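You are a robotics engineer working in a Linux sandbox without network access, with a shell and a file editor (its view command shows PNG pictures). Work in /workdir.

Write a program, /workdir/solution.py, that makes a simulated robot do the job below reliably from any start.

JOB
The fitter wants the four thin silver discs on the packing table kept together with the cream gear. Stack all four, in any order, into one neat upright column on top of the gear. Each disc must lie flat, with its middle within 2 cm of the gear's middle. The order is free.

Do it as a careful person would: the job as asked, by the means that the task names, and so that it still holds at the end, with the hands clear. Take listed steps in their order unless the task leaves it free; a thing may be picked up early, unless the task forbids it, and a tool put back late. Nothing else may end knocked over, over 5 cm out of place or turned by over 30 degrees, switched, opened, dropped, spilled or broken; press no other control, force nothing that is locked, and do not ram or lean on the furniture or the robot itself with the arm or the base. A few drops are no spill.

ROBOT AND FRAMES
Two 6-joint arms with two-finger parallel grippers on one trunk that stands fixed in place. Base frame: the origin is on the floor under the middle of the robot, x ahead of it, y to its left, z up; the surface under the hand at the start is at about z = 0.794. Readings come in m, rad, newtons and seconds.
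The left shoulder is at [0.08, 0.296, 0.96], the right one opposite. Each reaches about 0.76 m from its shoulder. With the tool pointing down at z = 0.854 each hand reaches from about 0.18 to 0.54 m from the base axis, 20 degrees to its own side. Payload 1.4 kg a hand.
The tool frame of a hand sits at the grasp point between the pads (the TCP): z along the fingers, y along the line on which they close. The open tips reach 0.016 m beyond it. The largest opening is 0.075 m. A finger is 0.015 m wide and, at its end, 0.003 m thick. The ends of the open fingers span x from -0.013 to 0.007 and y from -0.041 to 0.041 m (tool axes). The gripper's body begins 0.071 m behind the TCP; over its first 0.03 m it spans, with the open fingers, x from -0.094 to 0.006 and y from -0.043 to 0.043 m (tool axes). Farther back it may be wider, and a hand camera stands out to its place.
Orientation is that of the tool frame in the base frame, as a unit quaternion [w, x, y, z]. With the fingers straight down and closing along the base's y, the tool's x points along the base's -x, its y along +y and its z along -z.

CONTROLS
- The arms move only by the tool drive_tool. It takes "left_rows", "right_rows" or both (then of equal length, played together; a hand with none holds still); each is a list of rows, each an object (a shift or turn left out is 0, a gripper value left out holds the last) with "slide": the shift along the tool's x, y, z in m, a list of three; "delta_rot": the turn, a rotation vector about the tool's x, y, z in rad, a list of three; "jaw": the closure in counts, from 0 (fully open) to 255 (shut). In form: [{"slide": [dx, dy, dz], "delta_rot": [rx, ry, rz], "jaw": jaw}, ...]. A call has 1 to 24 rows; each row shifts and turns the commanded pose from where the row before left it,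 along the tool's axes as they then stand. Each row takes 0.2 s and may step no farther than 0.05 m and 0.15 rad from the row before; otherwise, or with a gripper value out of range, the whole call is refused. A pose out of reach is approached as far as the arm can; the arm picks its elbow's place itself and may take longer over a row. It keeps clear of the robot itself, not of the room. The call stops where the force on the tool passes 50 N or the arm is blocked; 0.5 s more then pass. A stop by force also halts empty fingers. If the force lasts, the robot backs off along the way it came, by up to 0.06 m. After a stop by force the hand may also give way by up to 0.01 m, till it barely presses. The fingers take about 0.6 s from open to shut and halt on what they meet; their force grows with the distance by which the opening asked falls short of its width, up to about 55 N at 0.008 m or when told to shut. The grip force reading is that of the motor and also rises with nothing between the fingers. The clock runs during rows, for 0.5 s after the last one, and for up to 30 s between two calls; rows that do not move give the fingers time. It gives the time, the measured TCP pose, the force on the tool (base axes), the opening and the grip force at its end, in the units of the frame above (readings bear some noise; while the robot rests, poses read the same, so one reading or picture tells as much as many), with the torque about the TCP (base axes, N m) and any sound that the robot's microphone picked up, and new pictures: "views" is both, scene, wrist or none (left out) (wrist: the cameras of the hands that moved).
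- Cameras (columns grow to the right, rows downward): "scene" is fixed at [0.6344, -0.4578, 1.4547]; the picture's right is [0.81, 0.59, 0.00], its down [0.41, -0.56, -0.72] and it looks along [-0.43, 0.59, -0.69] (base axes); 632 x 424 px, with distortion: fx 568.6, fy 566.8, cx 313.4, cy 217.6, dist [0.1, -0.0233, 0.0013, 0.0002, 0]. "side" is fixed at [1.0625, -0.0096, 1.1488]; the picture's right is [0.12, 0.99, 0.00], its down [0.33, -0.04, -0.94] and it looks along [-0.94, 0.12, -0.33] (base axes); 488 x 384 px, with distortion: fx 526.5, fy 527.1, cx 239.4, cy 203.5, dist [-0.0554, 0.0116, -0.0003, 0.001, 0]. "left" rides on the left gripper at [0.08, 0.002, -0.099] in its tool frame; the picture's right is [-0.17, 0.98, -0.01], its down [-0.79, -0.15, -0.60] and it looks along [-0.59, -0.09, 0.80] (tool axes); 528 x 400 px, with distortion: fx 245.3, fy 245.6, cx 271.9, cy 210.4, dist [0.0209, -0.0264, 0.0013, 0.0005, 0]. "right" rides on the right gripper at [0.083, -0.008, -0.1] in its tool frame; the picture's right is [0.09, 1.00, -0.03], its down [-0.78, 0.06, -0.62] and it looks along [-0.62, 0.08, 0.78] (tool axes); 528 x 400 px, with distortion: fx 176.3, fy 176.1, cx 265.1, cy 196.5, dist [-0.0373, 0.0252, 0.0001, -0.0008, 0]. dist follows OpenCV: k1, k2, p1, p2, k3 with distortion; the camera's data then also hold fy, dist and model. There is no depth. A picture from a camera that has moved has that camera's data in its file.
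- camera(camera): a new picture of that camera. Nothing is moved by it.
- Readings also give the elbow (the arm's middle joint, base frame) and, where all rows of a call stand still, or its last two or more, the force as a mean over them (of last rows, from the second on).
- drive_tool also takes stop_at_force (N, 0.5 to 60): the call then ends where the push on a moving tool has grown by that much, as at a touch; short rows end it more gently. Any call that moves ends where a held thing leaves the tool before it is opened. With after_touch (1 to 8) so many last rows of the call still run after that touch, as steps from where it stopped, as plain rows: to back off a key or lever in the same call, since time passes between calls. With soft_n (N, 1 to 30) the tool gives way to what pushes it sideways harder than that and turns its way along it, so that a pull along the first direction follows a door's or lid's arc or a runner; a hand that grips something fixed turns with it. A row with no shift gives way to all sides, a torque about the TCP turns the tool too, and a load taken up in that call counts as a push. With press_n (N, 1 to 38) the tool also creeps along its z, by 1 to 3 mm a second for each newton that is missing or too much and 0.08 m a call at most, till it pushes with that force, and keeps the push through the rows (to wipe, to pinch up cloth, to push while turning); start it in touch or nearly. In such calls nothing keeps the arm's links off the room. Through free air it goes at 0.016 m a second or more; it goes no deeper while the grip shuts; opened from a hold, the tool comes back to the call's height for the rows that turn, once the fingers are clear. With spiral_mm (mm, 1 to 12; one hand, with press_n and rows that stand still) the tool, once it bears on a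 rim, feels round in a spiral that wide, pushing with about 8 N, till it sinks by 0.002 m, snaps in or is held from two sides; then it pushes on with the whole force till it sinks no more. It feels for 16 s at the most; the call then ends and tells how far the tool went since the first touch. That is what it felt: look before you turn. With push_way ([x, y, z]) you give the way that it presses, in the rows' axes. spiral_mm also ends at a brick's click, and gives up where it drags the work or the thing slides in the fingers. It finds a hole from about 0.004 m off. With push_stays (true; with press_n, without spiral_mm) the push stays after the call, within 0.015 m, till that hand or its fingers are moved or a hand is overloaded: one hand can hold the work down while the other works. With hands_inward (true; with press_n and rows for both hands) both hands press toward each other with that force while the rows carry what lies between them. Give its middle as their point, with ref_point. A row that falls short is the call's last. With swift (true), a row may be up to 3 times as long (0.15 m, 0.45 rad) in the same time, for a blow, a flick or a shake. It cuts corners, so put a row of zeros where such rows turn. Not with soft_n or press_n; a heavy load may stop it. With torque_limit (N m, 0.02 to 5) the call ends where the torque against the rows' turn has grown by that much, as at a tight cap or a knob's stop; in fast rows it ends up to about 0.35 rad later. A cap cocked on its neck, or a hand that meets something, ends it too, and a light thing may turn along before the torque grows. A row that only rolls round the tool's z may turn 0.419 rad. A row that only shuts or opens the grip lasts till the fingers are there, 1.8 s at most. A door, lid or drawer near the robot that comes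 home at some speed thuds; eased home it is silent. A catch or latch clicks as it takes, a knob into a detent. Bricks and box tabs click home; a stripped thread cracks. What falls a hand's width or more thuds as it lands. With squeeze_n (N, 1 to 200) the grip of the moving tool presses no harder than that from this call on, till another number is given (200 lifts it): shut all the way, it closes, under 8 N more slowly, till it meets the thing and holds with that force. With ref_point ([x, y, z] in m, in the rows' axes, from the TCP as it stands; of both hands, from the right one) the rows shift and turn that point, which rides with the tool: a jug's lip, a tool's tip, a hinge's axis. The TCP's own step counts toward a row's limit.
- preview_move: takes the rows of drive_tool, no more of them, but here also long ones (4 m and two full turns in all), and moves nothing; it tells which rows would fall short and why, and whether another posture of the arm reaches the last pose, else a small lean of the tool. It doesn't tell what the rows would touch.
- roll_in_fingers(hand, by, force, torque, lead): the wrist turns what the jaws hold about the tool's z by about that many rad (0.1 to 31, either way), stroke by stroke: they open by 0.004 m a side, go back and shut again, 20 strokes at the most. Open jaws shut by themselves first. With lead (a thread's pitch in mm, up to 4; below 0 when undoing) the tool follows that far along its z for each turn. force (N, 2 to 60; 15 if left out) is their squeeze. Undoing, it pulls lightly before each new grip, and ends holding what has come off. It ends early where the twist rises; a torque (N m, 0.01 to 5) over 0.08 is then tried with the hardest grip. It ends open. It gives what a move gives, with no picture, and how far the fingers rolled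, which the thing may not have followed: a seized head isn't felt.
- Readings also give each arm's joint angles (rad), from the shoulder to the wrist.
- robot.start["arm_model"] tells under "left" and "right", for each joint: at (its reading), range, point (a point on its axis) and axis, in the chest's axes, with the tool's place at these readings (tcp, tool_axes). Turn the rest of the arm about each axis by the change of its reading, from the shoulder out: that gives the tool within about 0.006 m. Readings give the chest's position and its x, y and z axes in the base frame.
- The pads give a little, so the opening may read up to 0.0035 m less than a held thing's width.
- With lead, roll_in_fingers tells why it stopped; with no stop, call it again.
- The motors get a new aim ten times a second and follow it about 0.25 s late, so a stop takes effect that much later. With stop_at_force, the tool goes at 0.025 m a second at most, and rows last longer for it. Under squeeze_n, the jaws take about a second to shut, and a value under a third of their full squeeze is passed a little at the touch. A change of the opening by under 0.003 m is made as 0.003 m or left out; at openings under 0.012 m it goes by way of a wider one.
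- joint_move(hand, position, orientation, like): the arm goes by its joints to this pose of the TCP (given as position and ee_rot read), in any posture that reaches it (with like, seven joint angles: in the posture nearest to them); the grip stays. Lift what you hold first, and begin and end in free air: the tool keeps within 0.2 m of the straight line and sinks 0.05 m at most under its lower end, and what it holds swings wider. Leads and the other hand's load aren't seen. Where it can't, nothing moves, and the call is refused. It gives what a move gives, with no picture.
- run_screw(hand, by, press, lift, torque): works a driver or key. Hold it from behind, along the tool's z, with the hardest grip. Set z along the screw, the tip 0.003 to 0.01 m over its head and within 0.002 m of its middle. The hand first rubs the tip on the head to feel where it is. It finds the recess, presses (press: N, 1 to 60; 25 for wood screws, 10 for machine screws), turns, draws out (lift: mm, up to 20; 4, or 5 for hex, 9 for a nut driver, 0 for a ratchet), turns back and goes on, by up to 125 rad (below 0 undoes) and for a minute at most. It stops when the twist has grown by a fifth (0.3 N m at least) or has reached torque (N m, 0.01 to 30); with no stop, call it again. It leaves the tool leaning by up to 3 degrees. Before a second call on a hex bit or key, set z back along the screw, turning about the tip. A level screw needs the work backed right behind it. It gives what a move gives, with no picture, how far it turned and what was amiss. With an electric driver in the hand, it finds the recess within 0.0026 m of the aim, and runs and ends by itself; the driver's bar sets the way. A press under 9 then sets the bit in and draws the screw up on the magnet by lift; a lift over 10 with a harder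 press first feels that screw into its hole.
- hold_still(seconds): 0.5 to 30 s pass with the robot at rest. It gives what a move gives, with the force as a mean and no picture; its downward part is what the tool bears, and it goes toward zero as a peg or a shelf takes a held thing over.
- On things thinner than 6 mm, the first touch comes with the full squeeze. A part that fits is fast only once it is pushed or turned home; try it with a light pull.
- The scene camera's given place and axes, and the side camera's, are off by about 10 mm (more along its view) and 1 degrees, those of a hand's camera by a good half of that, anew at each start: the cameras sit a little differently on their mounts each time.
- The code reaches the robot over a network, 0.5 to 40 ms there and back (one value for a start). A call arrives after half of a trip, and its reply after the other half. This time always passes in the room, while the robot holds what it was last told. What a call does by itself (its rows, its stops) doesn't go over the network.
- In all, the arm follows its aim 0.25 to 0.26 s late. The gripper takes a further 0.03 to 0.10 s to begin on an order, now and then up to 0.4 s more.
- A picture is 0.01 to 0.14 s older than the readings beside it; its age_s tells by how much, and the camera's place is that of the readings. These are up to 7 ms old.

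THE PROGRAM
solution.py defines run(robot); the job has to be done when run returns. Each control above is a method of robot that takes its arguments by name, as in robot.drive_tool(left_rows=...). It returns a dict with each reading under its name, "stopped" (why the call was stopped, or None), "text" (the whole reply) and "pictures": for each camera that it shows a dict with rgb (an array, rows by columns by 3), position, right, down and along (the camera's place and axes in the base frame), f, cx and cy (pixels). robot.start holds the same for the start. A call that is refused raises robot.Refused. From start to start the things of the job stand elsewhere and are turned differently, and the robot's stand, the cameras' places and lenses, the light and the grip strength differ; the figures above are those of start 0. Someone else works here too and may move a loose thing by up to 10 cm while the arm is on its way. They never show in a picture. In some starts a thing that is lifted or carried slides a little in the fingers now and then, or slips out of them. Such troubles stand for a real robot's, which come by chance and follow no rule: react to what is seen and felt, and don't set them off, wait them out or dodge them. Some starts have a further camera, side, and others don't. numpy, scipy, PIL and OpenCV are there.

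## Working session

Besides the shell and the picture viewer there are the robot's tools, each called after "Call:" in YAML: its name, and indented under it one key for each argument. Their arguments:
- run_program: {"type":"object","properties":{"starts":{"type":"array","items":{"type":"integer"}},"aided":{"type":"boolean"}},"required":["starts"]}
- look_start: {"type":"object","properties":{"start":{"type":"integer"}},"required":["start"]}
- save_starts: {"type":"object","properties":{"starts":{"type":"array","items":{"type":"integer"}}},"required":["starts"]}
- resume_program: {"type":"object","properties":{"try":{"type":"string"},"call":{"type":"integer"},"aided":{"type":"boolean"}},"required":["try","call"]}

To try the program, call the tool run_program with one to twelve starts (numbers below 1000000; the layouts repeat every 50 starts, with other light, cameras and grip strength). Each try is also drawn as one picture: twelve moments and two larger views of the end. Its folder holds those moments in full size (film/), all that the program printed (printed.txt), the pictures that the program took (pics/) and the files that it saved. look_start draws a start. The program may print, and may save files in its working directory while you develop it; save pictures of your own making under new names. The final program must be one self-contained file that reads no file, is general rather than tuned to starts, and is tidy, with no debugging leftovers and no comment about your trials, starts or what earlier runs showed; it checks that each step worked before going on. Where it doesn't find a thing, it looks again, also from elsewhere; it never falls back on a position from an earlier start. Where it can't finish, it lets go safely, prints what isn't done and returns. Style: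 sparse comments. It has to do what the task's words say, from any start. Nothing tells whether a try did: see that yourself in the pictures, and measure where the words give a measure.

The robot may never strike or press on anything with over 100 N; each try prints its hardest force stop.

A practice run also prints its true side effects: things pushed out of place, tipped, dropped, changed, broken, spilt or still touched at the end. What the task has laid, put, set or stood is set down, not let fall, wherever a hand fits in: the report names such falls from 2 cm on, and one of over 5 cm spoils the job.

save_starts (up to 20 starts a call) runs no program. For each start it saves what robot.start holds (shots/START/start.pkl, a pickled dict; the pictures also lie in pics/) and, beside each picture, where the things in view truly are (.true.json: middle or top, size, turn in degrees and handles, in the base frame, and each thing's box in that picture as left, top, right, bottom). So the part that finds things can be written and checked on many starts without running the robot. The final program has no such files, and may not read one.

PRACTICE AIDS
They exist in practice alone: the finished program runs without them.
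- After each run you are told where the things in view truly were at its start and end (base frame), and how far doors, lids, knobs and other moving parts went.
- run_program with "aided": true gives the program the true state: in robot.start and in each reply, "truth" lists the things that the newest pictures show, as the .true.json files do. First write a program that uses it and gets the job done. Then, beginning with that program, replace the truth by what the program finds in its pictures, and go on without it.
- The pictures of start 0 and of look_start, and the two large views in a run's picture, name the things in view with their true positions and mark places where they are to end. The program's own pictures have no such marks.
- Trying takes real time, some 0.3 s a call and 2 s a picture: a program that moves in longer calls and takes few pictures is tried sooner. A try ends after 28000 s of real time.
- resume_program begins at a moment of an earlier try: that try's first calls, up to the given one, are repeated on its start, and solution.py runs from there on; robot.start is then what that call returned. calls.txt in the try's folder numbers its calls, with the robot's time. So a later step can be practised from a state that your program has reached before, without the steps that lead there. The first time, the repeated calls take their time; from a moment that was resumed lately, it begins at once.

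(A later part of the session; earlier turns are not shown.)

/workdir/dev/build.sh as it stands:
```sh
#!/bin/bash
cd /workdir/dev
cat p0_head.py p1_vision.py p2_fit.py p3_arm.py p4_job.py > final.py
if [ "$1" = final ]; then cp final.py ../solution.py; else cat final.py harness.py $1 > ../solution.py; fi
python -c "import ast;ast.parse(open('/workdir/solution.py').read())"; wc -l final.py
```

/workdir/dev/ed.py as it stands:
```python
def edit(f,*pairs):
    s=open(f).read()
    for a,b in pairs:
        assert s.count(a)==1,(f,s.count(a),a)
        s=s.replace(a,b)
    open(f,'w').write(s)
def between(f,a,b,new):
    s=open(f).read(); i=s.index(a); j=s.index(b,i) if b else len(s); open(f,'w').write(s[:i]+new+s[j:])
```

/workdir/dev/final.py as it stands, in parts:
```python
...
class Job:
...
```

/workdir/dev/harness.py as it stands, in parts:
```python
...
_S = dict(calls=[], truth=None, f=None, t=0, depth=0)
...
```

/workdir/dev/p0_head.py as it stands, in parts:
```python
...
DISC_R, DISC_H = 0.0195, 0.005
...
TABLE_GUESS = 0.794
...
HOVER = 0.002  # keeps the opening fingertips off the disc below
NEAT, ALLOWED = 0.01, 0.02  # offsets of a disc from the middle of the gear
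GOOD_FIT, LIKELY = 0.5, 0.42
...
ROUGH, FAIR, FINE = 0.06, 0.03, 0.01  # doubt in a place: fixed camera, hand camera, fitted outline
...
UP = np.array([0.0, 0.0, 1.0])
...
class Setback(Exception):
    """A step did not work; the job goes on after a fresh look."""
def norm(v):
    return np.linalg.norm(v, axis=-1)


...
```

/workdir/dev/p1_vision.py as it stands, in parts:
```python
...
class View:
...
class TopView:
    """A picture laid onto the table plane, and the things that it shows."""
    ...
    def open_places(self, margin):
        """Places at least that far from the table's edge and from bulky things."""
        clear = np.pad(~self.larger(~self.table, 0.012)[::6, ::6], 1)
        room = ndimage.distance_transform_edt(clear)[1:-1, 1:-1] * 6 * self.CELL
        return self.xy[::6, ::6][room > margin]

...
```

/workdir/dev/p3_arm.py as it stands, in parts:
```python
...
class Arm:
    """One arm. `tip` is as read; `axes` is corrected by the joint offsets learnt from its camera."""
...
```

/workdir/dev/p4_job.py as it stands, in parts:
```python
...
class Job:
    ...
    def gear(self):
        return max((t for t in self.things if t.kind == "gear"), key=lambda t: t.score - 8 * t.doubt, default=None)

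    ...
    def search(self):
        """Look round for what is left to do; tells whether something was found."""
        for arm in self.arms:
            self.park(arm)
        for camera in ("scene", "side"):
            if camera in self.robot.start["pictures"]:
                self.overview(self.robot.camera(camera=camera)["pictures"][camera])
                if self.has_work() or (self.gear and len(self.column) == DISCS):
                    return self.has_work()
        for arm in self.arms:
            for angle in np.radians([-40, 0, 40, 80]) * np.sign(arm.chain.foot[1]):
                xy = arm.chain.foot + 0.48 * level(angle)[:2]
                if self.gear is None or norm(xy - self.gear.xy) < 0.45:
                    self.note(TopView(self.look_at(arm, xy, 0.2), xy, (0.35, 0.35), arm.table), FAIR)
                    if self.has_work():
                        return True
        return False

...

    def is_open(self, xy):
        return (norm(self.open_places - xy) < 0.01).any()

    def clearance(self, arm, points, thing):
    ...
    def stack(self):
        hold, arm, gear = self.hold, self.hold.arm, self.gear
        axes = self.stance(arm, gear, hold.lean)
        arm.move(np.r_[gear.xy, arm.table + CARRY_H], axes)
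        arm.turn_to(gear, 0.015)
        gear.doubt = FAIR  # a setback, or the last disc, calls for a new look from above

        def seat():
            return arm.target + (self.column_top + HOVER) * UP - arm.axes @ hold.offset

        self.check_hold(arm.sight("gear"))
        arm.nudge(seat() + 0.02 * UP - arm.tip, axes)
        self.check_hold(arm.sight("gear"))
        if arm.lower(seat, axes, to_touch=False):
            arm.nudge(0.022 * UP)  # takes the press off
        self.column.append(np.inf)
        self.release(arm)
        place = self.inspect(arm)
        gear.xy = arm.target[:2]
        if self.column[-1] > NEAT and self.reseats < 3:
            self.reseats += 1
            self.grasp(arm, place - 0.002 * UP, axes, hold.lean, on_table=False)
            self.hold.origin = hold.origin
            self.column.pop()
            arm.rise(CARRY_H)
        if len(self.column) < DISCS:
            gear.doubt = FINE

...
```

View /workdir/dev/fits0.png

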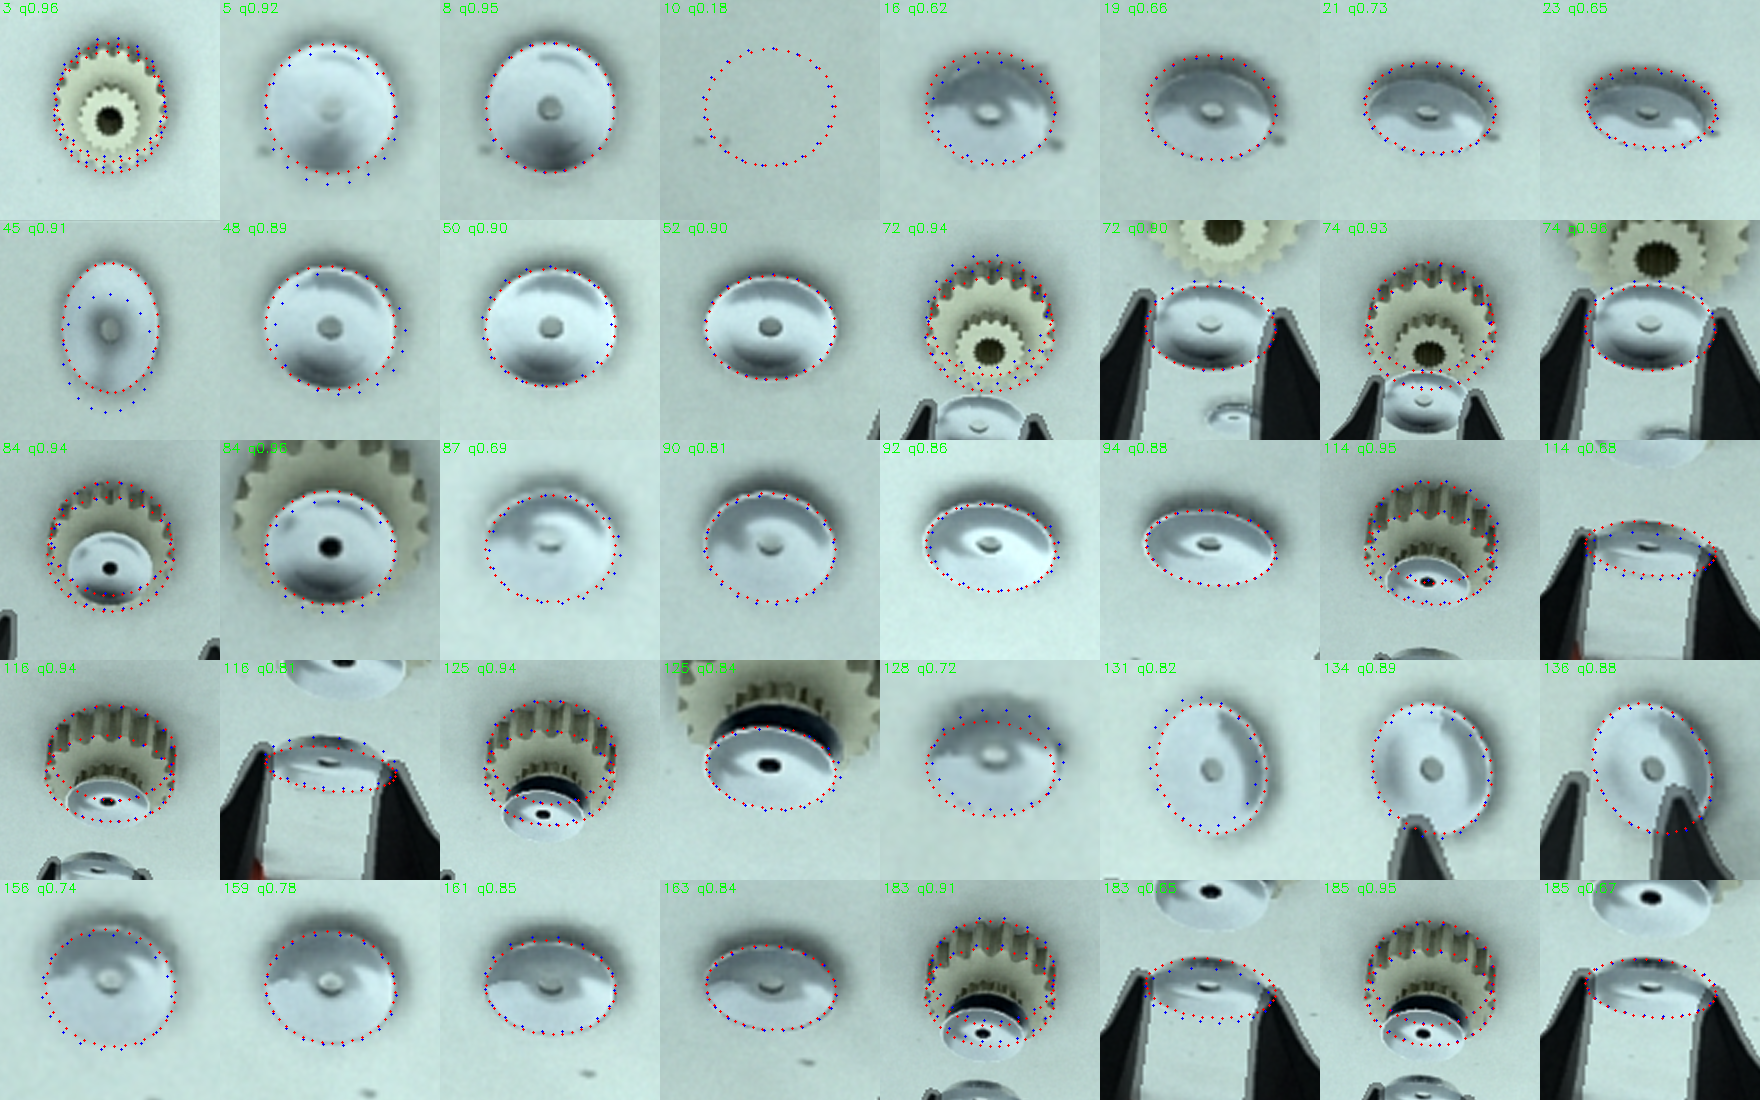

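```bash
cd /workdir/dev && for r in 016_start8 017_start2 020_start2 021_start2 022_start2 023_start2; do echo "== $r"; sort ../runs/$r/printed.txt | uniq -c | cut -c1-160 | head -5; done
cat > hook_faults.py <<'EOF'

# injected faults: blind fixed cameras, first placement 12 mm off, last delivery never works
_ov = Job.overview
def _ov2(j, pic):
    top = TopView(View(pic), (0.38, 0), (0.56, 1.12), TABLE_GUESS)
    j.open_places = np.vstack([j.open_places, top.open_places(DISC_R + ROUGH)])
Job.overview = _ov2
_low = Arm.lower
_F = dict(n=0)
def _low2(a, goal, axes, **k):
    j = _S['job']
    if not k['to_touch'] and j.hold and len(j.column) == 1 and _F['n'] == 0:
        _F['n'] = 1
        return _low(a, lambda: goal() + [0.008, 0.009, 0], axes, **k)
    return _low(a, goal, axes, **k)
Arm.lower = _low2
_del = Job.deliver
def _del2(j):
    if len(j.column) == 3: raise Setback('injected')
    return _del(j)
Job.deliver = _del2
EOF
./build.sh hook_faults.py
```

```text
== 016_start8
     21 Looking again: no hand can get at a disc.
      1 Looking again: the disc is no longer where it was.
      1 Not done: only 3 of the 4 discs were seen lying flat in the column on the gear.
== 017_start2
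      8 Looking again: no hand can get at a disc.
      1 Looking again: the disc is no longer where it was.
      9 Looking again: the disc is not where it was thought to be.
      1 Not done: only 3 of the 4 discs were seen lying flat in the column on the gear.
== 020_start2
      1 71.64344777083895
      1 71.82421609014368
      1 72.16573681018481
      1 72.2864030870238
      1 72.89433510666997 63.07917613954078
== 021_start2
      1 72.7019448790988
      1 72.89433510666997 63.07917613954078
      1 73.33025390286662
      1 73.43058578345558
      1 73.81109272966155
== 022_start2
      1 Done: 4 discs lie on the gear, at most 3 mm off its middle.
     10 Looking again: left hand out of reach, approached as far as the arm can.
      1 Looking again: the disc is not where it was thought to be.
== 023_start2
      1 Done: 4 discs lie on the gear, at most 2 mm off its middle.
      2 Looking again: a pose was out of reach.
1146 final.py
```

Call:
run_program:
  starts: [0,3,5,7]
  aided: true

```text
start 0: the program ran to its end; ended at 214 s after 207 calls; force stops 0; side effects: none; picture: runs/028_start0/film.png
truly, at the start (base frame, m): tension disc middle [0.427, 0.218, 0.796], turned 77.0 degrees; nylon change gear middle [0.48, 0.103, 0.805], turned -51.0 degrees; tension disc middle [0.3, -0.115, 0.796], turned 18.0 degrees; tension disc middle [0.509, 0.218, 0.796], turned -17.0 degrees; tension disc middle [0.541, -0.002, 0.796], turned -106.0 degrees; wax ring middle [0.592, 0.118, 0.813], turned -92.0 degrees
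truly, at the end (base frame, m): tension disc middle [0.486, 0.109, 0.823], turned 64.0 degrees; nylon change gear middle [0.48, 0.103, 0.805], turned -51.0 degrees; tension disc middle [0.479, 0.104, 0.828], turned 54.0 degrees; tension disc middle [0.479, 0.105, 0.818], turned -30.0 degrees; tension disc middle [0.545, -0.008, 0.796], turned -106.0 degrees; wax ring middle [0.592, 0.118, 0.813], turned -92.0 degrees
Looking again: injected.
Looking again: injected.
Looking again: injected.
Looking again: injected.
Looking again: injected.
Looking again: injected.
Looking again: injected.
Looking again: injected.
Looking again: injected.
Looking again: injected.
Looking again: injected.
Looking again: injected.
Looking again: injected.
Looking again: injected.
Looking again: injected.
Looking again: injected.
Looking again: injected.
Looking again: injected.
Looking again: injected.
Not done: only 3 of the 4 discs were seen lying flat in the column on the gear.

start 3: the program ran to its end; ended at 202 s after 134 calls; force stops 0; side effects: none; picture: runs/028_start3/film.png
truly, at the start (base frame, m): tension disc middle [0.22, -0.639, 0.79], turned 152.0 degrees; nylon change gear middle [0.228, -0.847, 0.799], turned -29.0 degrees; tension disc middle [0.058, -0.795, 0.79], turned 97.0 degrees; tension disc middle [0.406, -0.784, 0.79], turned -91.0 degrees; tension disc middle [0.085, -0.901, 0.79], turned -169.0 degrees; wax ring middle [0.215, -0.928, 0.807], turned 180.0 degrees
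truly, at the end (base frame, m): tension disc middle [0.22, -0.639, 0.79], turned 152.0 degrees; nylon change gear middle [0.228, -0.847, 0.799], turned -29.0 degrees; tension disc middle [0.058, -0.795, 0.79], turned 97.0 degrees; tension disc middle [0.406, -0.784, 0.79], turned -91.0 degrees; tension disc middle [0.085, -0.901, 0.79], turned -169.0 degrees
Looking again: the gear is not where it was thought to be.
Looking again: the gear is not where it was thought to be.
Looking again: the gear is not where it was thought to be.
Looking again: the gear is not where it was thought to be.
Looking again: the gear is not where it was thought to be.
Looking again: the gear is not where it was thought to be.
Looking again: a place is too far off to look at.
Looking again: the gear is not where it was thought to be.
Looking again: a place is too far off to look at.
Looking again: the gear is not where it was thought to be.
Looking again: a place is too far off to look at.
Looking again: the gear is not where it was thought to be.
Looking again: the gear is not where it was thought to be.
Looking again: the gear is not where it was thought to be.
Looking again: the gear is not where it was thought to be.
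Looking again: the gear is not where it was thought to be.
Looking again: the gear is not where it was thought to be.
Looking again: the gear is not where it was thought to be.
Looking again: the gear is not where it was thought to be.
Looking again: the gear is not where it was thought to be.
Not done: only 0 of the 4 discs were seen lying flat in the column on the gear.

start 5: the program ran to its end; ended at 227 s after 147 calls; force stops 0; side effects: none; picture: runs/028_start5/film.png
truly, at the start (base frame, m): tension disc middle [0.351, -0.644, 0.787], turned 122.0 degrees; nylon change gear middle [0.254, -0.711, 0.795], turned -151.0 degrees; tension disc middle [0.139, -0.566, 0.787], turned -25.0 degrees; tension disc middle [0.299, -0.835, 0.787], turned 175.0 degrees; tension disc middle [0.031, -0.896, 0.787], turned 67.0 degrees; wax ring middle [0.243, -0.87, 0.792], turned -176.0 degrees
truly, at the end (base frame, m): tension disc middle [0.351, -0.644, 0.787], turned 122.0 degrees; nylon change gear middle [0.254, -0.711, 0.795], turned -151.0 degrees; tension disc middle [0.139, -0.566, 0.787], turned -25.0 degrees; tension disc middle [0.299, -0.835, 0.787], turned 175.0 degrees; tension disc middle [0.031, -0.896, 0.787], turned 67.0 degrees
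Looking again: a place is too far off to look at.
Looking again: the gear is not where it was thought to be.
Looking again: the gear is not where it was thought to be.
Looking again: the gear is not where it was thought to be.
Looking again: the gear is not where it was thought to be.
Looking again: the gear is not where it was thought to be.
Looking again: the gear is not where it was thought to be.
Looking again: the gear is not where it was thought to be.
Looking again: the gear is not where it was thought to be.
Looking again: the gear is not where it was thought to be.
Looking again: the gear is not where it was thought to be.
Looking again: the gear is not where it was thought to be.
Looking again: the gear is not where it was thought to be.
Looking again: the gear is not where it was thought to be.
Looking again: the gear is not where it was thought to be.
Looking again: the gear is not where it was thought to be.
Looking again: the gear is not where it was thought to be.
Looking again: the gear is not where it was thought to be.
Looking again: the gear is not where it was thought to be.
Looking again: the gear is not where it was thought to be.
Not done: only 0 of the 4 discs were seen lying flat in the column on the gear.

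start 7: the program ran to its end; ended at 257 s after 239 calls; force stops 0; side effects: none; picture: runs/028_start7/film.png
truly, at the start (base frame, m): tension disc middle [0.532, 0.192, 0.794], turned 164.0 degrees; nylon change gear middle [0.488, -0.084, 0.803], turned 177.0 degrees; tension disc middle [0.335, -0.133, 0.794], turned -65.0 degrees; tension disc middle [0.527, 0.114, 0.794], turned 157.0 degrees; tension disc middle [0.485, -0.273, 0.794], turned -145.0 degrees; wax ring middle [0.644, -0.029, 0.8], turned -86.0 degrees
truly, at the end (base frame, m): tension disc middle [0.489, -0.088, 0.826], turned 138.0 degrees; nylon change gear middle [0.488, -0.084, 0.803], turned 177.0 degrees; tension disc middle [0.478, -0.082, 0.817], turned -78.0 degrees; tension disc middle [0.491, 0.072, 0.794], turned 162.0 degrees; tension disc middle [0.485, -0.087, 0.821], turned -124.0 degrees
Looking again: the disc is no longer where it was.
Looking again: injected.
Looking again: injected.
Looking again: injected.
Looking again: injected.
Looking again: injected.
Looking again: injected.
Looking again: injected.
Looking again: injected.
Looking again: injected.
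Looking again: injected.
Looking again: injected.
Looking again: injected.
Looking again: injected.
Looking again: injected.
Looking again: injected.
Looking again: injected.
Looking again: injected.
Not done: only 3 of the 4 discs were seen lying flat in the column on the gear.
```

```bash
cd /workdir && cut -c1-260 runs/028_start3/dev.txt | head -50; ls runs/028_start3/pics | head -40 | tr '\n' ' '; echo; grep -n "search\|grasp\|COLUMN\|withdraw\|set_down" runs/028_start0/dev.txt | cut -c1-170
```

```text
[  0    0.0]  search  
[  6   11.0]    map [gear(0.537,0.234 s0.47 d0.03) gear(0.479,0.231 s0.46 d0.03) gear(0.649,-0.000 s0.39 d0.03) gear(0.627,0.289 s0.36 d0.03) gear(0.362,0.009 s0.35 d0.03)]
[  6   11.0]  find  left gear(0.537,0.234 s0.47 d0.03) 
[  8   14.6]    map [gear(0.426,0.127 s0.45 d0.03) gear(0.609,0.148 s0.36 d0.03) ring(0.760,0.111 s0.33 d0.03) disc(0.717,0.144 s0.30 d0.03) gear(0.649,-0.000 s0.39 d0.03) gear(0.362,0.009 s0.35 d0.03)]
[  8   14.6]    sight left gear False q0.10 tgt [0.6089 0.1485 0.794 ] sd [26.4 14.4 19.3] h 141.7 tgt-true [380.9 995.5   6. ] rot [0. 0. 0.] sc [0.   0.02] lens 2 
[ 10   17.2]    map [gear(0.485,0.063 s0.45 d0.03) gear(0.658,0.075 s0.41 d0.03) gear(0.680,0.341 s0.36 d0.03) gear(0.647,0.319 s0.36 d0.03) ring(0.741,0.036 s0.81 d0.03) gear(0.426,0.127 s0.45 d0.03) ring(0.760,0.111 s0.33 d0.03) disc(0.717,0.144 s0.30 d0.03)
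[ 10   17.2]    sight left gear False q0.04 tgt [0.6468 0.3194 0.794 ] sd [27.8 17.2 17.8] h 172.6 tgt-true [ 418.8 1166.4    6. ] rot [0. 0. 0.] sc [0.   0.02] lens 3 
[ 12   20.9]    map [gear(0.684,0.188 s0.63 d0.03) gear(0.514,0.410 s0.46 d0.03) gear(0.595,0.409 s0.46 d0.03) gear(0.448,0.187 s0.41 d0.03) ring(0.770,0.139 s0.91 d0.03) gear(0.485,0.063 s0.45 d0.03) gear(0.658,0.075 s0.41 d0.03) ring(0.741,0.036 s0.81 d0.03)
[ 12   20.9]    sight left gear False q0.06 tgt [0.4475 0.1866 0.794 ] sd [14.1 14.2 17.5] h 185.5 tgt-true [ 219.5 1033.6    6. ] rot [0. 0. 0.] sc [0.   0.02] lens 4 
[ 12   20.9]    SETBACK the gear is not where it was thought to be
[ 12   20.9]  recover  
[ 13   21.8]  find  left gear(0.684,0.188 s0.63 d0.03) 
[ 15   24.2]    map [gear(0.599,0.319 s0.43 d0.03) gear(0.688,0.351 s0.37 d0.03) ring(0.886,0.078 s0.84 d0.03) ring(0.758,0.102 s0.77 d0.03) gear(0.514,0.410 s0.46 d0.03) gear(0.595,0.409 s0.46 d0.03) gear(0.485,0.063 s0.45 d0.03) gear(0.658,0.075 s0.41 d0.03)
[ 17   26.9]    map [gear(0.822,0.424 s0.80 d0.03) gear(0.684,0.279 s0.41 d0.03) ring(0.906,-0.027 s0.81 d0.03) ring(0.739,-0.002 s0.75 d0.03) disc(0.808,0.030 s0.30 d0.03) gear(0.599,0.319 s0.43 d0.03) gear(0.688,0.351 s0.37 d0.03) gear(0.514,0.410 s0.46 d0.0
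[ 17   26.9]    sight left gear False q0.15 tgt [0.6844 0.2786 0.794 ] sd [26.6 19.5 15.9] h 170.4 tgt-true [ 456.4 1125.6    6. ] rot [0. 0. 0.] sc [0.   0.02] lens 5 
[ 19   30.6]    map [gear(0.702,0.426 s0.45 d0.03) gear(0.717,0.238 s0.43 d0.03) ring(0.910,0.154 s0.82 d0.03) ring(0.786,0.190 s0.80 d0.03) gear(0.822,0.424 s0.80 d0.03) ring(0.906,-0.027 s0.81 d0.03) ring(0.739,-0.002 s0.75 d0.03) disc(0.808,0.030 s0.30 d0.0
[ 19   30.6]    sight left gear False q0.02 tgt [0.7169 0.2381 0.794 ] sd [26.1 15.1 15.3] h 184.7 tgt-true [ 488.9 1085.1    6. ] rot [0. 0. 0.] sc [0.   0.02] lens 5 
[ 19   30.6]    SETBACK the gear is not where it was thought to be
[ 19   30.6]  recover  
[ 20   31.5]  find  left gear(0.822,0.424 s0.80 d0.03) 
[ 22   34.5]    map [gear(0.824,0.610 s0.49 d0.03) gear(0.790,0.503 s0.36 d0.03) ring(0.924,0.214 s0.96 d0.03) gear(0.702,0.426 s0.45 d0.03) ring(0.910,0.154 s0.82 d0.03) ring(0.786,0.190 s0.80 d0.03) ring(0.906,-0.027 s0.81 d0.03) ring(0.739,-0.002 s0.75 d0.0
[ 22   34.5]    sight left gear False q0.22 tgt [0.7899 0.5025 0.794 ] sd [30.7 16.9 13.7] h 144.2 tgt-true [ 561.9 1349.5    6. ] rot [0. 0. 0.] sc [0.   0.02] lens 5 
[ 24   37.2]    map [gear(0.877,0.570 s0.78 d0.03) gear(0.846,0.437 s0.55 d0.03) gear(0.824,0.610 s0.49 d0.03) gear(0.702,0.426 s0.45 d0.03) ring(0.910,0.154 s0.82 d0.03) ring(0.786,0.190 s0.80 d0.03) ring(0.906,-0.027 s0.81 d0.03) ring(0.739,-0.002 s0.75 d0.0
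[ 24   37.2]    sight left gear False q0.12 tgt [0.8459 0.4373 0.794 ] sd [27.1 22.7 13. ] h 181.1 tgt-true [ 617.9 1284.3    6. ] rot [0. 0. 0.] sc [0.   0.02] lens 5 
[ 26   40.9]    map [gear(0.793,0.604 s0.40 d0.03) gear(0.775,0.402 s0.37 d0.03) ring(0.950,0.317 s0.98 d0.03) ring(0.841,0.340 s0.58 d0.03) gear(0.702,0.426 s0.45 d0.03) ring(0.910,0.154 s0.82 d0.03) ring(0.786,0.190 s0.80 d0.03) ring(0.906,-0.027 s0.81 d0.03
[ 26   40.9]    sight left gear False q0.01 tgt [0.7747 0.4025 0.794 ] sd [24.3 17.4 12.8] h 181.4 tgt-true [ 546.7 1249.5    6. ] rot [0. 0. 0.] sc [0.   0.02] lens 6 
[ 26   40.9]    SETBACK the gear is not where it was thought to be
[ 26   40.9]  recover  
[ 27   41.8]  find  left gear(0.514,0.410 s0.46 d0.03) 
[ 29   45.1]    map [gear(0.489,0.437 s0.50 d0.03) gear(0.422,0.435 s0.46 d0.03) gear(0.555,0.437 s0.38 d0.03) ring(0.745,0.200 s0.85 d0.03) gear(0.793,0.604 s0.40 d0.03) ring(0.950,0.317 s0.98 d0.03) ring(0.841,0.340 s0.58 d0.03) ring(0.910,0.154 s0.82 d0.03)
[ 29   45.1]    sight left gear False q0.02 tgt [0.4886 0.4369 0.794 ] sd [ 8.6  8.7 17.2] h 135.5 tgt-true [ 260.6 1283.9    6. ] rot [0. 0. 0.] sc [0.   0.02] lens 6 
[ 29   45.1]    sight left gear False q0.03 tgt [0.5549 0.4369 0.794 ] sd [11.4  9.3 17.2] h 135.5 tgt-true [ 326.9 1283.9    6. ] rot [0. 0. 0.] sc [0.   0.02] lens 6 
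[ 29   45.1]    sight left gear False q0.01 tgt [0.4222 0.4354 0.794 ] sd [ 8.1  9.2 17.1] h 135.5 tgt-true [ 194.2 1282.4    6. ] rot [0. 0. 0.] sc [0.   0.02] lens 6 
[ 32   48.5]    map [gear(0.648,0.165 s0.47 d0.03) gear(0.577,0.391 s0.45 d0.03) disc(0.760,0.161 s0.31 d0.03) ring(0.745,0.200 s0.85 d0.03) gear(0.793,0.604 s0.40 d0.03) ring(0.950,0.317 s0.98 d0.03) ring(0.841,0.340 s0.58 d0.03) ring(0.910,0.154 s0.82 d0.03)
[ 32   48.5]    sight left gear False q0.06 tgt [0.5775 0.391  0.794 ] sd [13.  10.9 16.5] h 173.6 tgt-true [ 349.5 1238.     6. ] rot [0. 0. 0.] sc [0.   0.02] lens 6 
[ 34   52.2]    map [gear(0.555,0.312 s0.42 d0.03) gear(0.407,0.490 s0.41 d0.03) gear(0.485,0.484 s0.36 d0.03) ring(0.746,0.246 s0.66 d0.03) gear(0.648,0.165 s0.47 d0.03) disc(0.760,0.161 s0.31 d0.03) gear(0.793,0.604 s0.40 d0.03) ring(0.950,0.317 s0.98 d0.03)
[ 34   52.2]    sight left gear False q0.02 tgt [0.485  0.4843 0.794 ] sd [11.2  9.3 16.5] h 182.4 tgt-true [ 257.  1331.3    6. ] rot [0. 0. 0.] sc [0.   0.02] lens 7 
[ 34   52.2]    sight left gear False q0.10 tgt [0.5546 0.3117 0.794 ] sd [14.5 14.8 16.2] h 182.4 tgt-true [ 326.6 1158.7    6. ] rot [0. 0. 0.] sc [0.   0.02] lens 7 
[ 34   52.2]    sight left gear False q0.09 tgt [0.4067 0.4901 0.794 ] sd [10.5  9.6 16.2] h 182.4 tgt-true [ 178.7 1337.1    6. ] rot [0. 0. 0.] sc [0.   0.02] lens 7 
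[ 34   52.2]    SETBACK the gear is not where it was thought to be
[ 34   52.2]  recover  
[ 35   53.2]  find  left gear(0.648,0.165 s0.47 d0.03) 
[ 37   56.5]    map [gear(0.669,0.136 s0.37 d0.03) gear(0.679,0.344 s0.35 d0.03) ring(0.728,0.086 s0.79 d0.03) ring(0.872,0.062 s0.77 d0.03) gear(0.793,0.604 s0.40 d0.03) ring(0.950,0.317 s0.98 d0.03) ring(0.910,0.154 s0.82 d0.03) ring(0.906,-0.027 s0.81 d0.03
[ 37   56.5]    sight left gear False q0.03 tgt [0.6692 0.1359 0.794 ] sd [17.2 10.9 14. ] h 141.0 tgt-true [441.2 982.9   6. ] rot [0. 0. 0.] sc [0.   0.02] lens 7 
[ 39   59.1]    map [gear(0.683,0.280 s0.41 d0.03) gear(0.666,0.035 s0.39 d0.03) ring(0.737,-0.011 s0.75 d0.03) ring(0.873,-0.031 s0.54 d0.03) gear(0.679,0.344 s0.35 d0.03) ring(0.872,0.062 s0.77 d0.03) gear(0.793,0.604 s0.40 d0.03) ring(0.950,0.317 s0.98 d0.0
[ 39   59.1]    sight left gear False q0.18 tgt [0.6833 0.2797 0.794 ] sd [19.4 18.3 13.7] h 173.1 tgt-true [ 455.3 1126.7    6. ] rot [0. 0. 0.] sc [0.   0.02] lens 7 
[ 39   59.1]    sight left gear False q0.01 tgt [0.666  0.0346 0.794 ] sd [20.3 11.3 13.6] h 173.1 tgt-true [438.  881.6   6. ] rot [0. 0. 0.] sc [0.   0.02] lens 7 
[ 41   62.8]    map [gear(0.717,0.213 s0.38 d0.03) ring(0.827,0.150 s0.72 d0.03) ring(0.737,-0.011 s0.75 d0.03) ring(0.873,-0.031 s0.54 d0.03) ring(0.872,0.062 s0.77 d0.03) gear(0.793,0.604 s0.40 d0.03) ring(0.950,0.317 s0.98 d0.03) ring(0.910,0.154 s0.82 d0.0
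[ 41   62.8]    sight left gear False q0.04 tgt [0.7174 0.2132 0.794 ] sd [18.9 13.1 13.7] h 186.4 tgt-true [ 489.4 1060.2    6. ] rot [0. 0. 0.] sc [0.   0.02] lens 7 
[ 41   62.8]    SETBACK the gear is not where it was thought to be
000_left.json 000_left.png 000_right.json 000_right.png 000_scene.json 000_scene.png 000_side.json 000_side.png 004_scene.json 004_scene.png 005_side.json 005_side.png 007_left.json 007_left.png 010_left.json 010_left.png 012_left.json 012_left.png 015_left.json 015_left.png 018_left.json 018_left.png 021_left.json 021_left.png 023_left.json 023_left.png 027_left.json 027_left.png 030_left.json 030_left.png 032_left.json 032_left.png 036_left.json 036_left.png 040_left.json 040_left.png 042_left.json 042_left.png 046_left.json 046_left.png 
1:[  0    0.0]  search  
14:[ 18   22.7]    grasp  left [0.5102 0.2157 0.7995] head-11 lean12 0 {'on_table': True}
30:[ 54   58.3]    COLUMN [([-1.0, 2.0, 2.0], 0)] gear [0.48, 0.103, 0.805] -> [1.7]
39:[ 64   69.8]    grasp  left [0.4288 0.2139 0.7967] head-13 lean12 0 {'on_table': True}
55:[ 96  101.9]    COLUMN [([-1.0, 2.0, 2.0], 0), ([6.0, 6.0, 7.0], 0)] gear [0.48, 0.103, 0.805] -> [1.7 9.1]
64:[106  114.5]    grasp  left [ 0.2889 -0.1336  0.7989] head-62 lean16 1 {'on_table': True}
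80:[137  145.8]    COLUMN [([-1.0, 2.0, 2.0], 0), ([6.0, 6.0, 7.0], 0), ([-1.0, 1.0, 12.0], 0)] gear [0.48, 0.103, 0.805] -> [1.7 9.1 1.1]
89:[147  157.2]    grasp  left [ 0.5372 -0.0139  0.8057] head-33 lean28 4 {'on_table': True}
111:[183  189.0]  withdraw  
113:[184  189.7]    set_down  [ 0.5372 -0.0139] 
```

View /workdir/runs/028_start3/film.png

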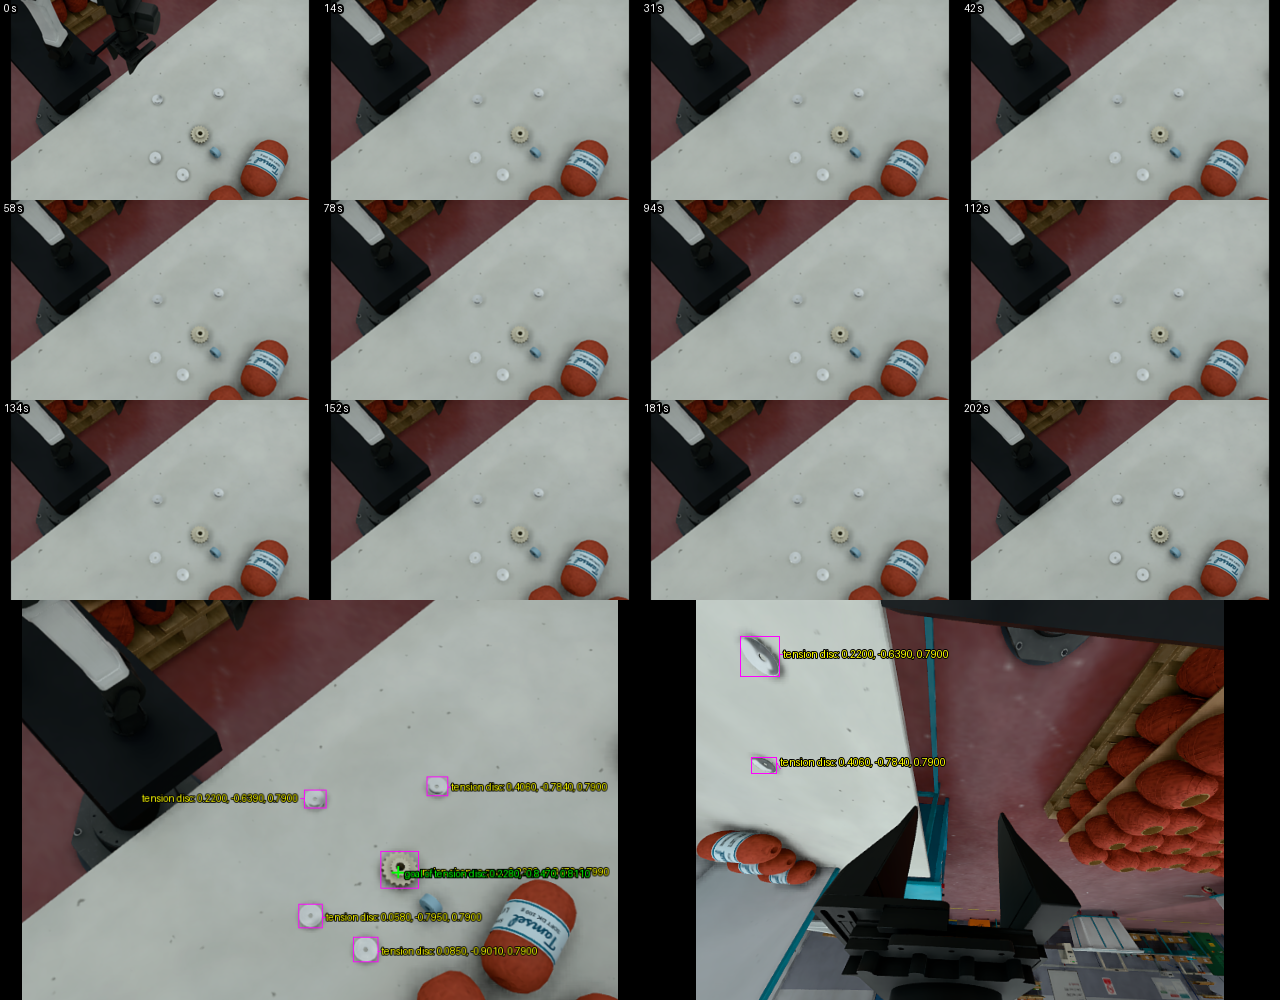

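```bash
cd /workdir && grep -n "grasp\|COLUMN\|withdraw\|set_down\|lowered\|grip 0 " runs/028_start7/dev.txt | cut -c1-210
```

```text
14:[ 18   25.5]    grasp  right [ 0.3297 -0.1267  0.7975] head33 lean16 1 {'on_table': True}
16:[ 29   34.8]      lowered {'to_touch': True} True tip-goal [ 1.8  1.2 -3. ] h -3.0 elbow 2.23 
17:[ 31   37.8]      grip 0 -> 0.0394 tip-tgt [-1.3 -1.1 -3. ]
24:[ 41   47.9]    lowered {'to_touch': False} False tip-goal [-0.  -0.3  1.4] h 26.1 elbow 1.36 ('TRUEHOVER', [-2.0, -1.0, 5.7], 0)
30:[ 46   53.7]    COLUMN [([-1.0, -2.0, 3.0], 0)] gear [0.488, -0.084, 0.803] -> [2.7]
39:[ 56   65.2]    grasp  right [ 0.4839 -0.2746  0.7958] head4 lean16 1 {'on_table': True}
41:[ 69   75.9]      lowered {'to_touch': True} True tip-goal [ 1.5  0.1 -2.5] h -2.5 elbow 1.73 
42:[ 71   78.9]      grip 0 -> 0.0382 tip-tgt [-1.1 -1.9 -2.5]
49:[ 83   91.1]    lowered {'to_touch': False} False tip-goal [0.1 0.6 1.3] h 30.9 elbow 1.25 ('TRUEHOVER', [7.0, 10.0, 3.7], 1)
55:[ 88   96.7]    COLUMN [([-1.0, -2.0, 3.0], 0), ([8.0, 11.0, 8.0], 0)] gear [0.488, -0.084, 0.803] -> [ 2.7 11.7]
56:[ 88   96.7]    grasp  right [ 0.4927 -0.0676  0.8211] head27 lean16 1 {'on_table': False}
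58:[ 96  104.4]      lowered {'to_touch': False} False tip-goal [ 0.4 -0.1  1.5] h 26.5 elbow 1.26 ('TRUEHOVER', [8.0, 11.0, -4.3], 0)
59:[ 98  107.3]      grip 0 -> 0.0386 tip-tgt [ 2.7  6.9 23.2]
66:[109  116.4]    lowered {'to_touch': False} False tip-goal [ 0.1 -0.3  1.3] h 29.6 elbow 1.37 ('TRUEHOVER', [-4.0, -3.0, 8.7], 0)
72:[114  122.0]    COLUMN [([-10.0, 2.0, 3.0], 0), ([-3.0, -3.0, 8.0], 0)] gear [0.488, -0.084, 0.803] -> [2.7 4.5]
81:[125  137.5]    grasp  left [0.5277 0.1907 0.7937] head-13 lean32 5 {'on_table': True}
83:[138  148.2]      lowered {'to_touch': True} True tip-goal [ 0.2  0.3 -2.8] h -2.8 elbow 1.78 
84:[140  151.0]      grip 0 -> 0.0382 tip-tgt [ 7.  -2.7 -2.6]
91:[151  162.8]    lowered {'to_touch': False} False tip-goal [-0.7 -1.2  0.5] h 35.0 elbow 1.04 ('TRUEHOVER', [2.0, -4.0, 0.7], 3)
97:[156  169.7]    COLUMN [([-10.0, 2.0, 3.0], 0), ([-3.0, -3.0, 7.0], 0), ([1.0, -4.0, 12.0], 0)] gear [0.488, -0.084, 0.803] -> [2.7 4.5 5.1]
119:[182  204.4]    grasp  right [0.4843 0.0771 0.8026] head42 lean32 5 {'on_table': True}
121:[195  215.1]      lowered {'to_touch': True} True tip-goal [-0.5  0.4 -2. ] h -2.0 elbow 1.29 
122:[197  217.9]      grip 0 -> 0.0382 tip-tgt [ 4.1  5.1 -1.6]
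139:[215  232.6]  withdraw  
141:[216  233.4]    set_down  [0.4843 0.0771] 
143:[233  245.9]      lowered {'to_touch': True} True tip-goal [ 2.5  2.1 -1.3] h -1.3 elbow 1.29 
```

```bash
cd /workdir/dev && mkdir -p v27 && cp p*.py v27/ && python - <<'EOF'
from ed import edit
edit('p4_job.py',
("""                if self.gear is None or norm(xy - self.gear.xy) < 0.45:
""","""                if self.is_open(xy, 0.1) and (self.gear is None or norm(xy - self.gear.xy) < 0.45):
"""),
("""    def is_open(self, xy):
        return (norm(self.open_places - xy) < 0.01).any()
""","""    def is_open(self, xy, within=0.01):
        return (norm(self.open_places - xy) < within).any()
"""),
("place - 0.002 * UP, axes","place - 0.001 * UP, axes"))
edit('p0_head.py',("NEAT, ALLOWED = 0.01, 0.02","NEAT, ALLOWED = 0.012, 0.02"))
edit('hook_faults.py',("[0.008, 0.009, 0]","[0.011, 0.011, 0]"),("    if len(j.column) == 3: raise Setback('injected')\n",""))
EOF
./build.sh hook_faults.py
```

```text
1146 final.py
```

Call:
run_program:
  starts: [0,3,5,9]
  aided: true

```text
start 0: the simulator could not run this start; take another

start 3: the simulator could not run this start; take another

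start 5: the simulator could not run this start; take another

start 9: the simulator could not run this start; take another
```

```bash
cd /workdir; df -h /workdir /tmp | cat; du -sh runs shots dev 2>/dev/null; ls runs | tail -6; ls -la runs/029* 2>/dev/null | head; python -m py_compile solution.py && echo compiles; free -g | head -2; ps -eo pid,pcpu,pmem,etime,cmd --sort=-pcpu | head -6 | cut -c1-150
```

```text
Filesystem      Size  Used Avail Use% Mounted on
/dev/vda        252G  5.4G   76G   7% /
/dev/vda        252G  5.4G   76G   7% /
3.2G	runs
296M	shots
463M	dev
027_start85
027_start89
028_start0
028_start3
028_start5
028_start7
compiles
               total        used        free      shared  buff/cache   available
Mem:               3           0           3           0           0           3
  PID %CPU %MEM     ELAPSED CMD
    1  0.4  0.3    04:58:05 /process_api --firecracker-init --addr 0.0.0.0:2024 --max-ws-buffer-size 32768 --block-local-connections --log-vsock-port 
 7128  0.2  0.0       16:37 [kdamond.0]
 6755  0.0  0.0       34:12 [kworker/1:2-cgroup_pidlist_destroy]
 6420  0.0  0.0       48:38 [kworker/0:1-events]
```

Call:
run_program:
  starts: [50,103,105,59]
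  aided: true

```text
start 50: the program ran to its end; ended at 216 s after 210 calls; force stops 0; side effects: none; picture: runs/030_start50/film.png
truly, at the start (base frame, m): tension disc middle [0.427, 0.218, 0.796], turned 77.0 degrees; nylon change gear middle [0.48, 0.103, 0.805], turned -51.0 degrees; tension disc middle [0.3, -0.115, 0.796], turned 18.0 degrees; tension disc middle [0.509, 0.218, 0.796], turned -17.0 degrees; tension disc middle [0.541, -0.002, 0.796], turned -106.0 degrees; wax ring middle [0.592, 0.118, 0.813], turned -92.0 degrees
truly, at the end (base frame, m): tension disc middle [0.479, 0.103, 0.818], turned 64.0 degrees; nylon change gear middle [0.48, 0.103, 0.805], turned -51.0 degrees; tension disc middle [0.478, 0.106, 0.828], turned 54.0 degrees; tension disc middle [0.476, 0.104, 0.823], turned -30.0 degrees; tension disc middle [0.479, 0.105, 0.833], turned -99.0 degrees; wax ring middle [0.592, 0.118, 0.813], turned -92.0 degrees
Done: 4 discs lie on the gear, at most 3 mm off its middle.

start 103: the program ran to its end; ended at 195 s after 181 calls; force stops 0; side effects: none; picture: runs/030_start103/film.png
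truly, at the start (base frame, m): tension disc middle [0.22, -0.639, 0.79], turned 152.0 degrees; nylon change gear middle [0.228, -0.847, 0.799], turned -29.0 degrees; tension disc middle [0.058, -0.795, 0.79], turned 97.0 degrees; tension disc middle [0.406, -0.784, 0.79], turned -91.0 degrees; tension disc middle [0.085, -0.901, 0.79], turned -169.0 degrees; wax ring middle [0.215, -0.928, 0.807], turned 180.0 degrees
truly, at the end (base frame, m): tension disc middle [0.23, -0.851, 0.827], turned 143.0 degrees; nylon change gear middle [0.228, -0.847, 0.799], turned -29.0 degrees; tension disc middle [0.23, -0.847, 0.812], turned 114.0 degrees; tension disc middle [0.238, -0.843, 0.817], turned -108.0 degrees; tension disc middle [0.228, -0.848, 0.822], turned -154.0 degrees
Done: 4 discs lie on the gear, at most 11 mm off its middle.

start 105: the program ran to its end; ended at 191 s after 168 calls; force stops 0; side effects: none; picture: runs/030_start105/film.png
truly, at the start (base frame, m): tension disc middle [0.35, -0.645, 0.787], turned 122.0 degrees; nylon change gear middle [0.253, -0.711, 0.795], turned -151.0 degrees; tension disc middle [0.139, -0.566, 0.787], turned -25.0 degrees; tension disc middle [0.299, -0.835, 0.787], turned 175.0 degrees; tension disc middle [0.031, -0.896, 0.787], turned 67.0 degrees; wax ring middle [0.242, -0.87, 0.792], turned -176.0 degrees
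truly, at the end (base frame, m): tension disc middle [0.253, -0.712, 0.809], turned 106.0 degrees; nylon change gear middle [0.253, -0.711, 0.795], turned -151.0 degrees; tension disc middle [0.139, -0.566, 0.787], turned -25.0 degrees; tension disc middle [0.261, -0.702, 0.814], turned 174.0 degrees; tension disc middle [0.253, -0.709, 0.819], turned 93.0 degrees
Not done: only 3 of the 4 discs were seen lying flat in the column on the gear.

start 59: the program ran to its end; ended at 319 s after 298 calls; force stops 0; side effects: none; picture: runs/030_start59/film.png
truly, at the start (base frame, m): tension disc middle [0.217, 0.815, 0.789], turned -54.0 degrees; nylon change gear middle [0.325, 0.657, 0.798], turned 132.0 degrees; tension disc middle [0.466, 0.739, 0.789], turned 98.0 degrees; tension disc middle [0.092, 0.904, 0.789], turned 154.0 degrees; tension disc middle [0.401, 0.757, 0.789], turned -31.0 degrees
truly, at the end (base frame, m): tension disc middle [0.32, 0.65, 0.812], turned -174.0 degrees; nylon change gear middle [0.325, 0.652, 0.798], turned 135.0 degrees; tension disc middle [0.324, 0.652, 0.826], turned 94.0 degrees; tension disc middle [0.323, 0.648, 0.821], turned 121.0 degrees; tension disc middle [0.325, 0.652, 0.816], turned -114.0 degrees
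Looking again: the disc is no longer where it was.
Looking again: the fingers missed the disc.
Looking again: the disc is not seen lying flat on the column.
Done: 4 discs lie on the gear, at most 2 mm off its middle.
```

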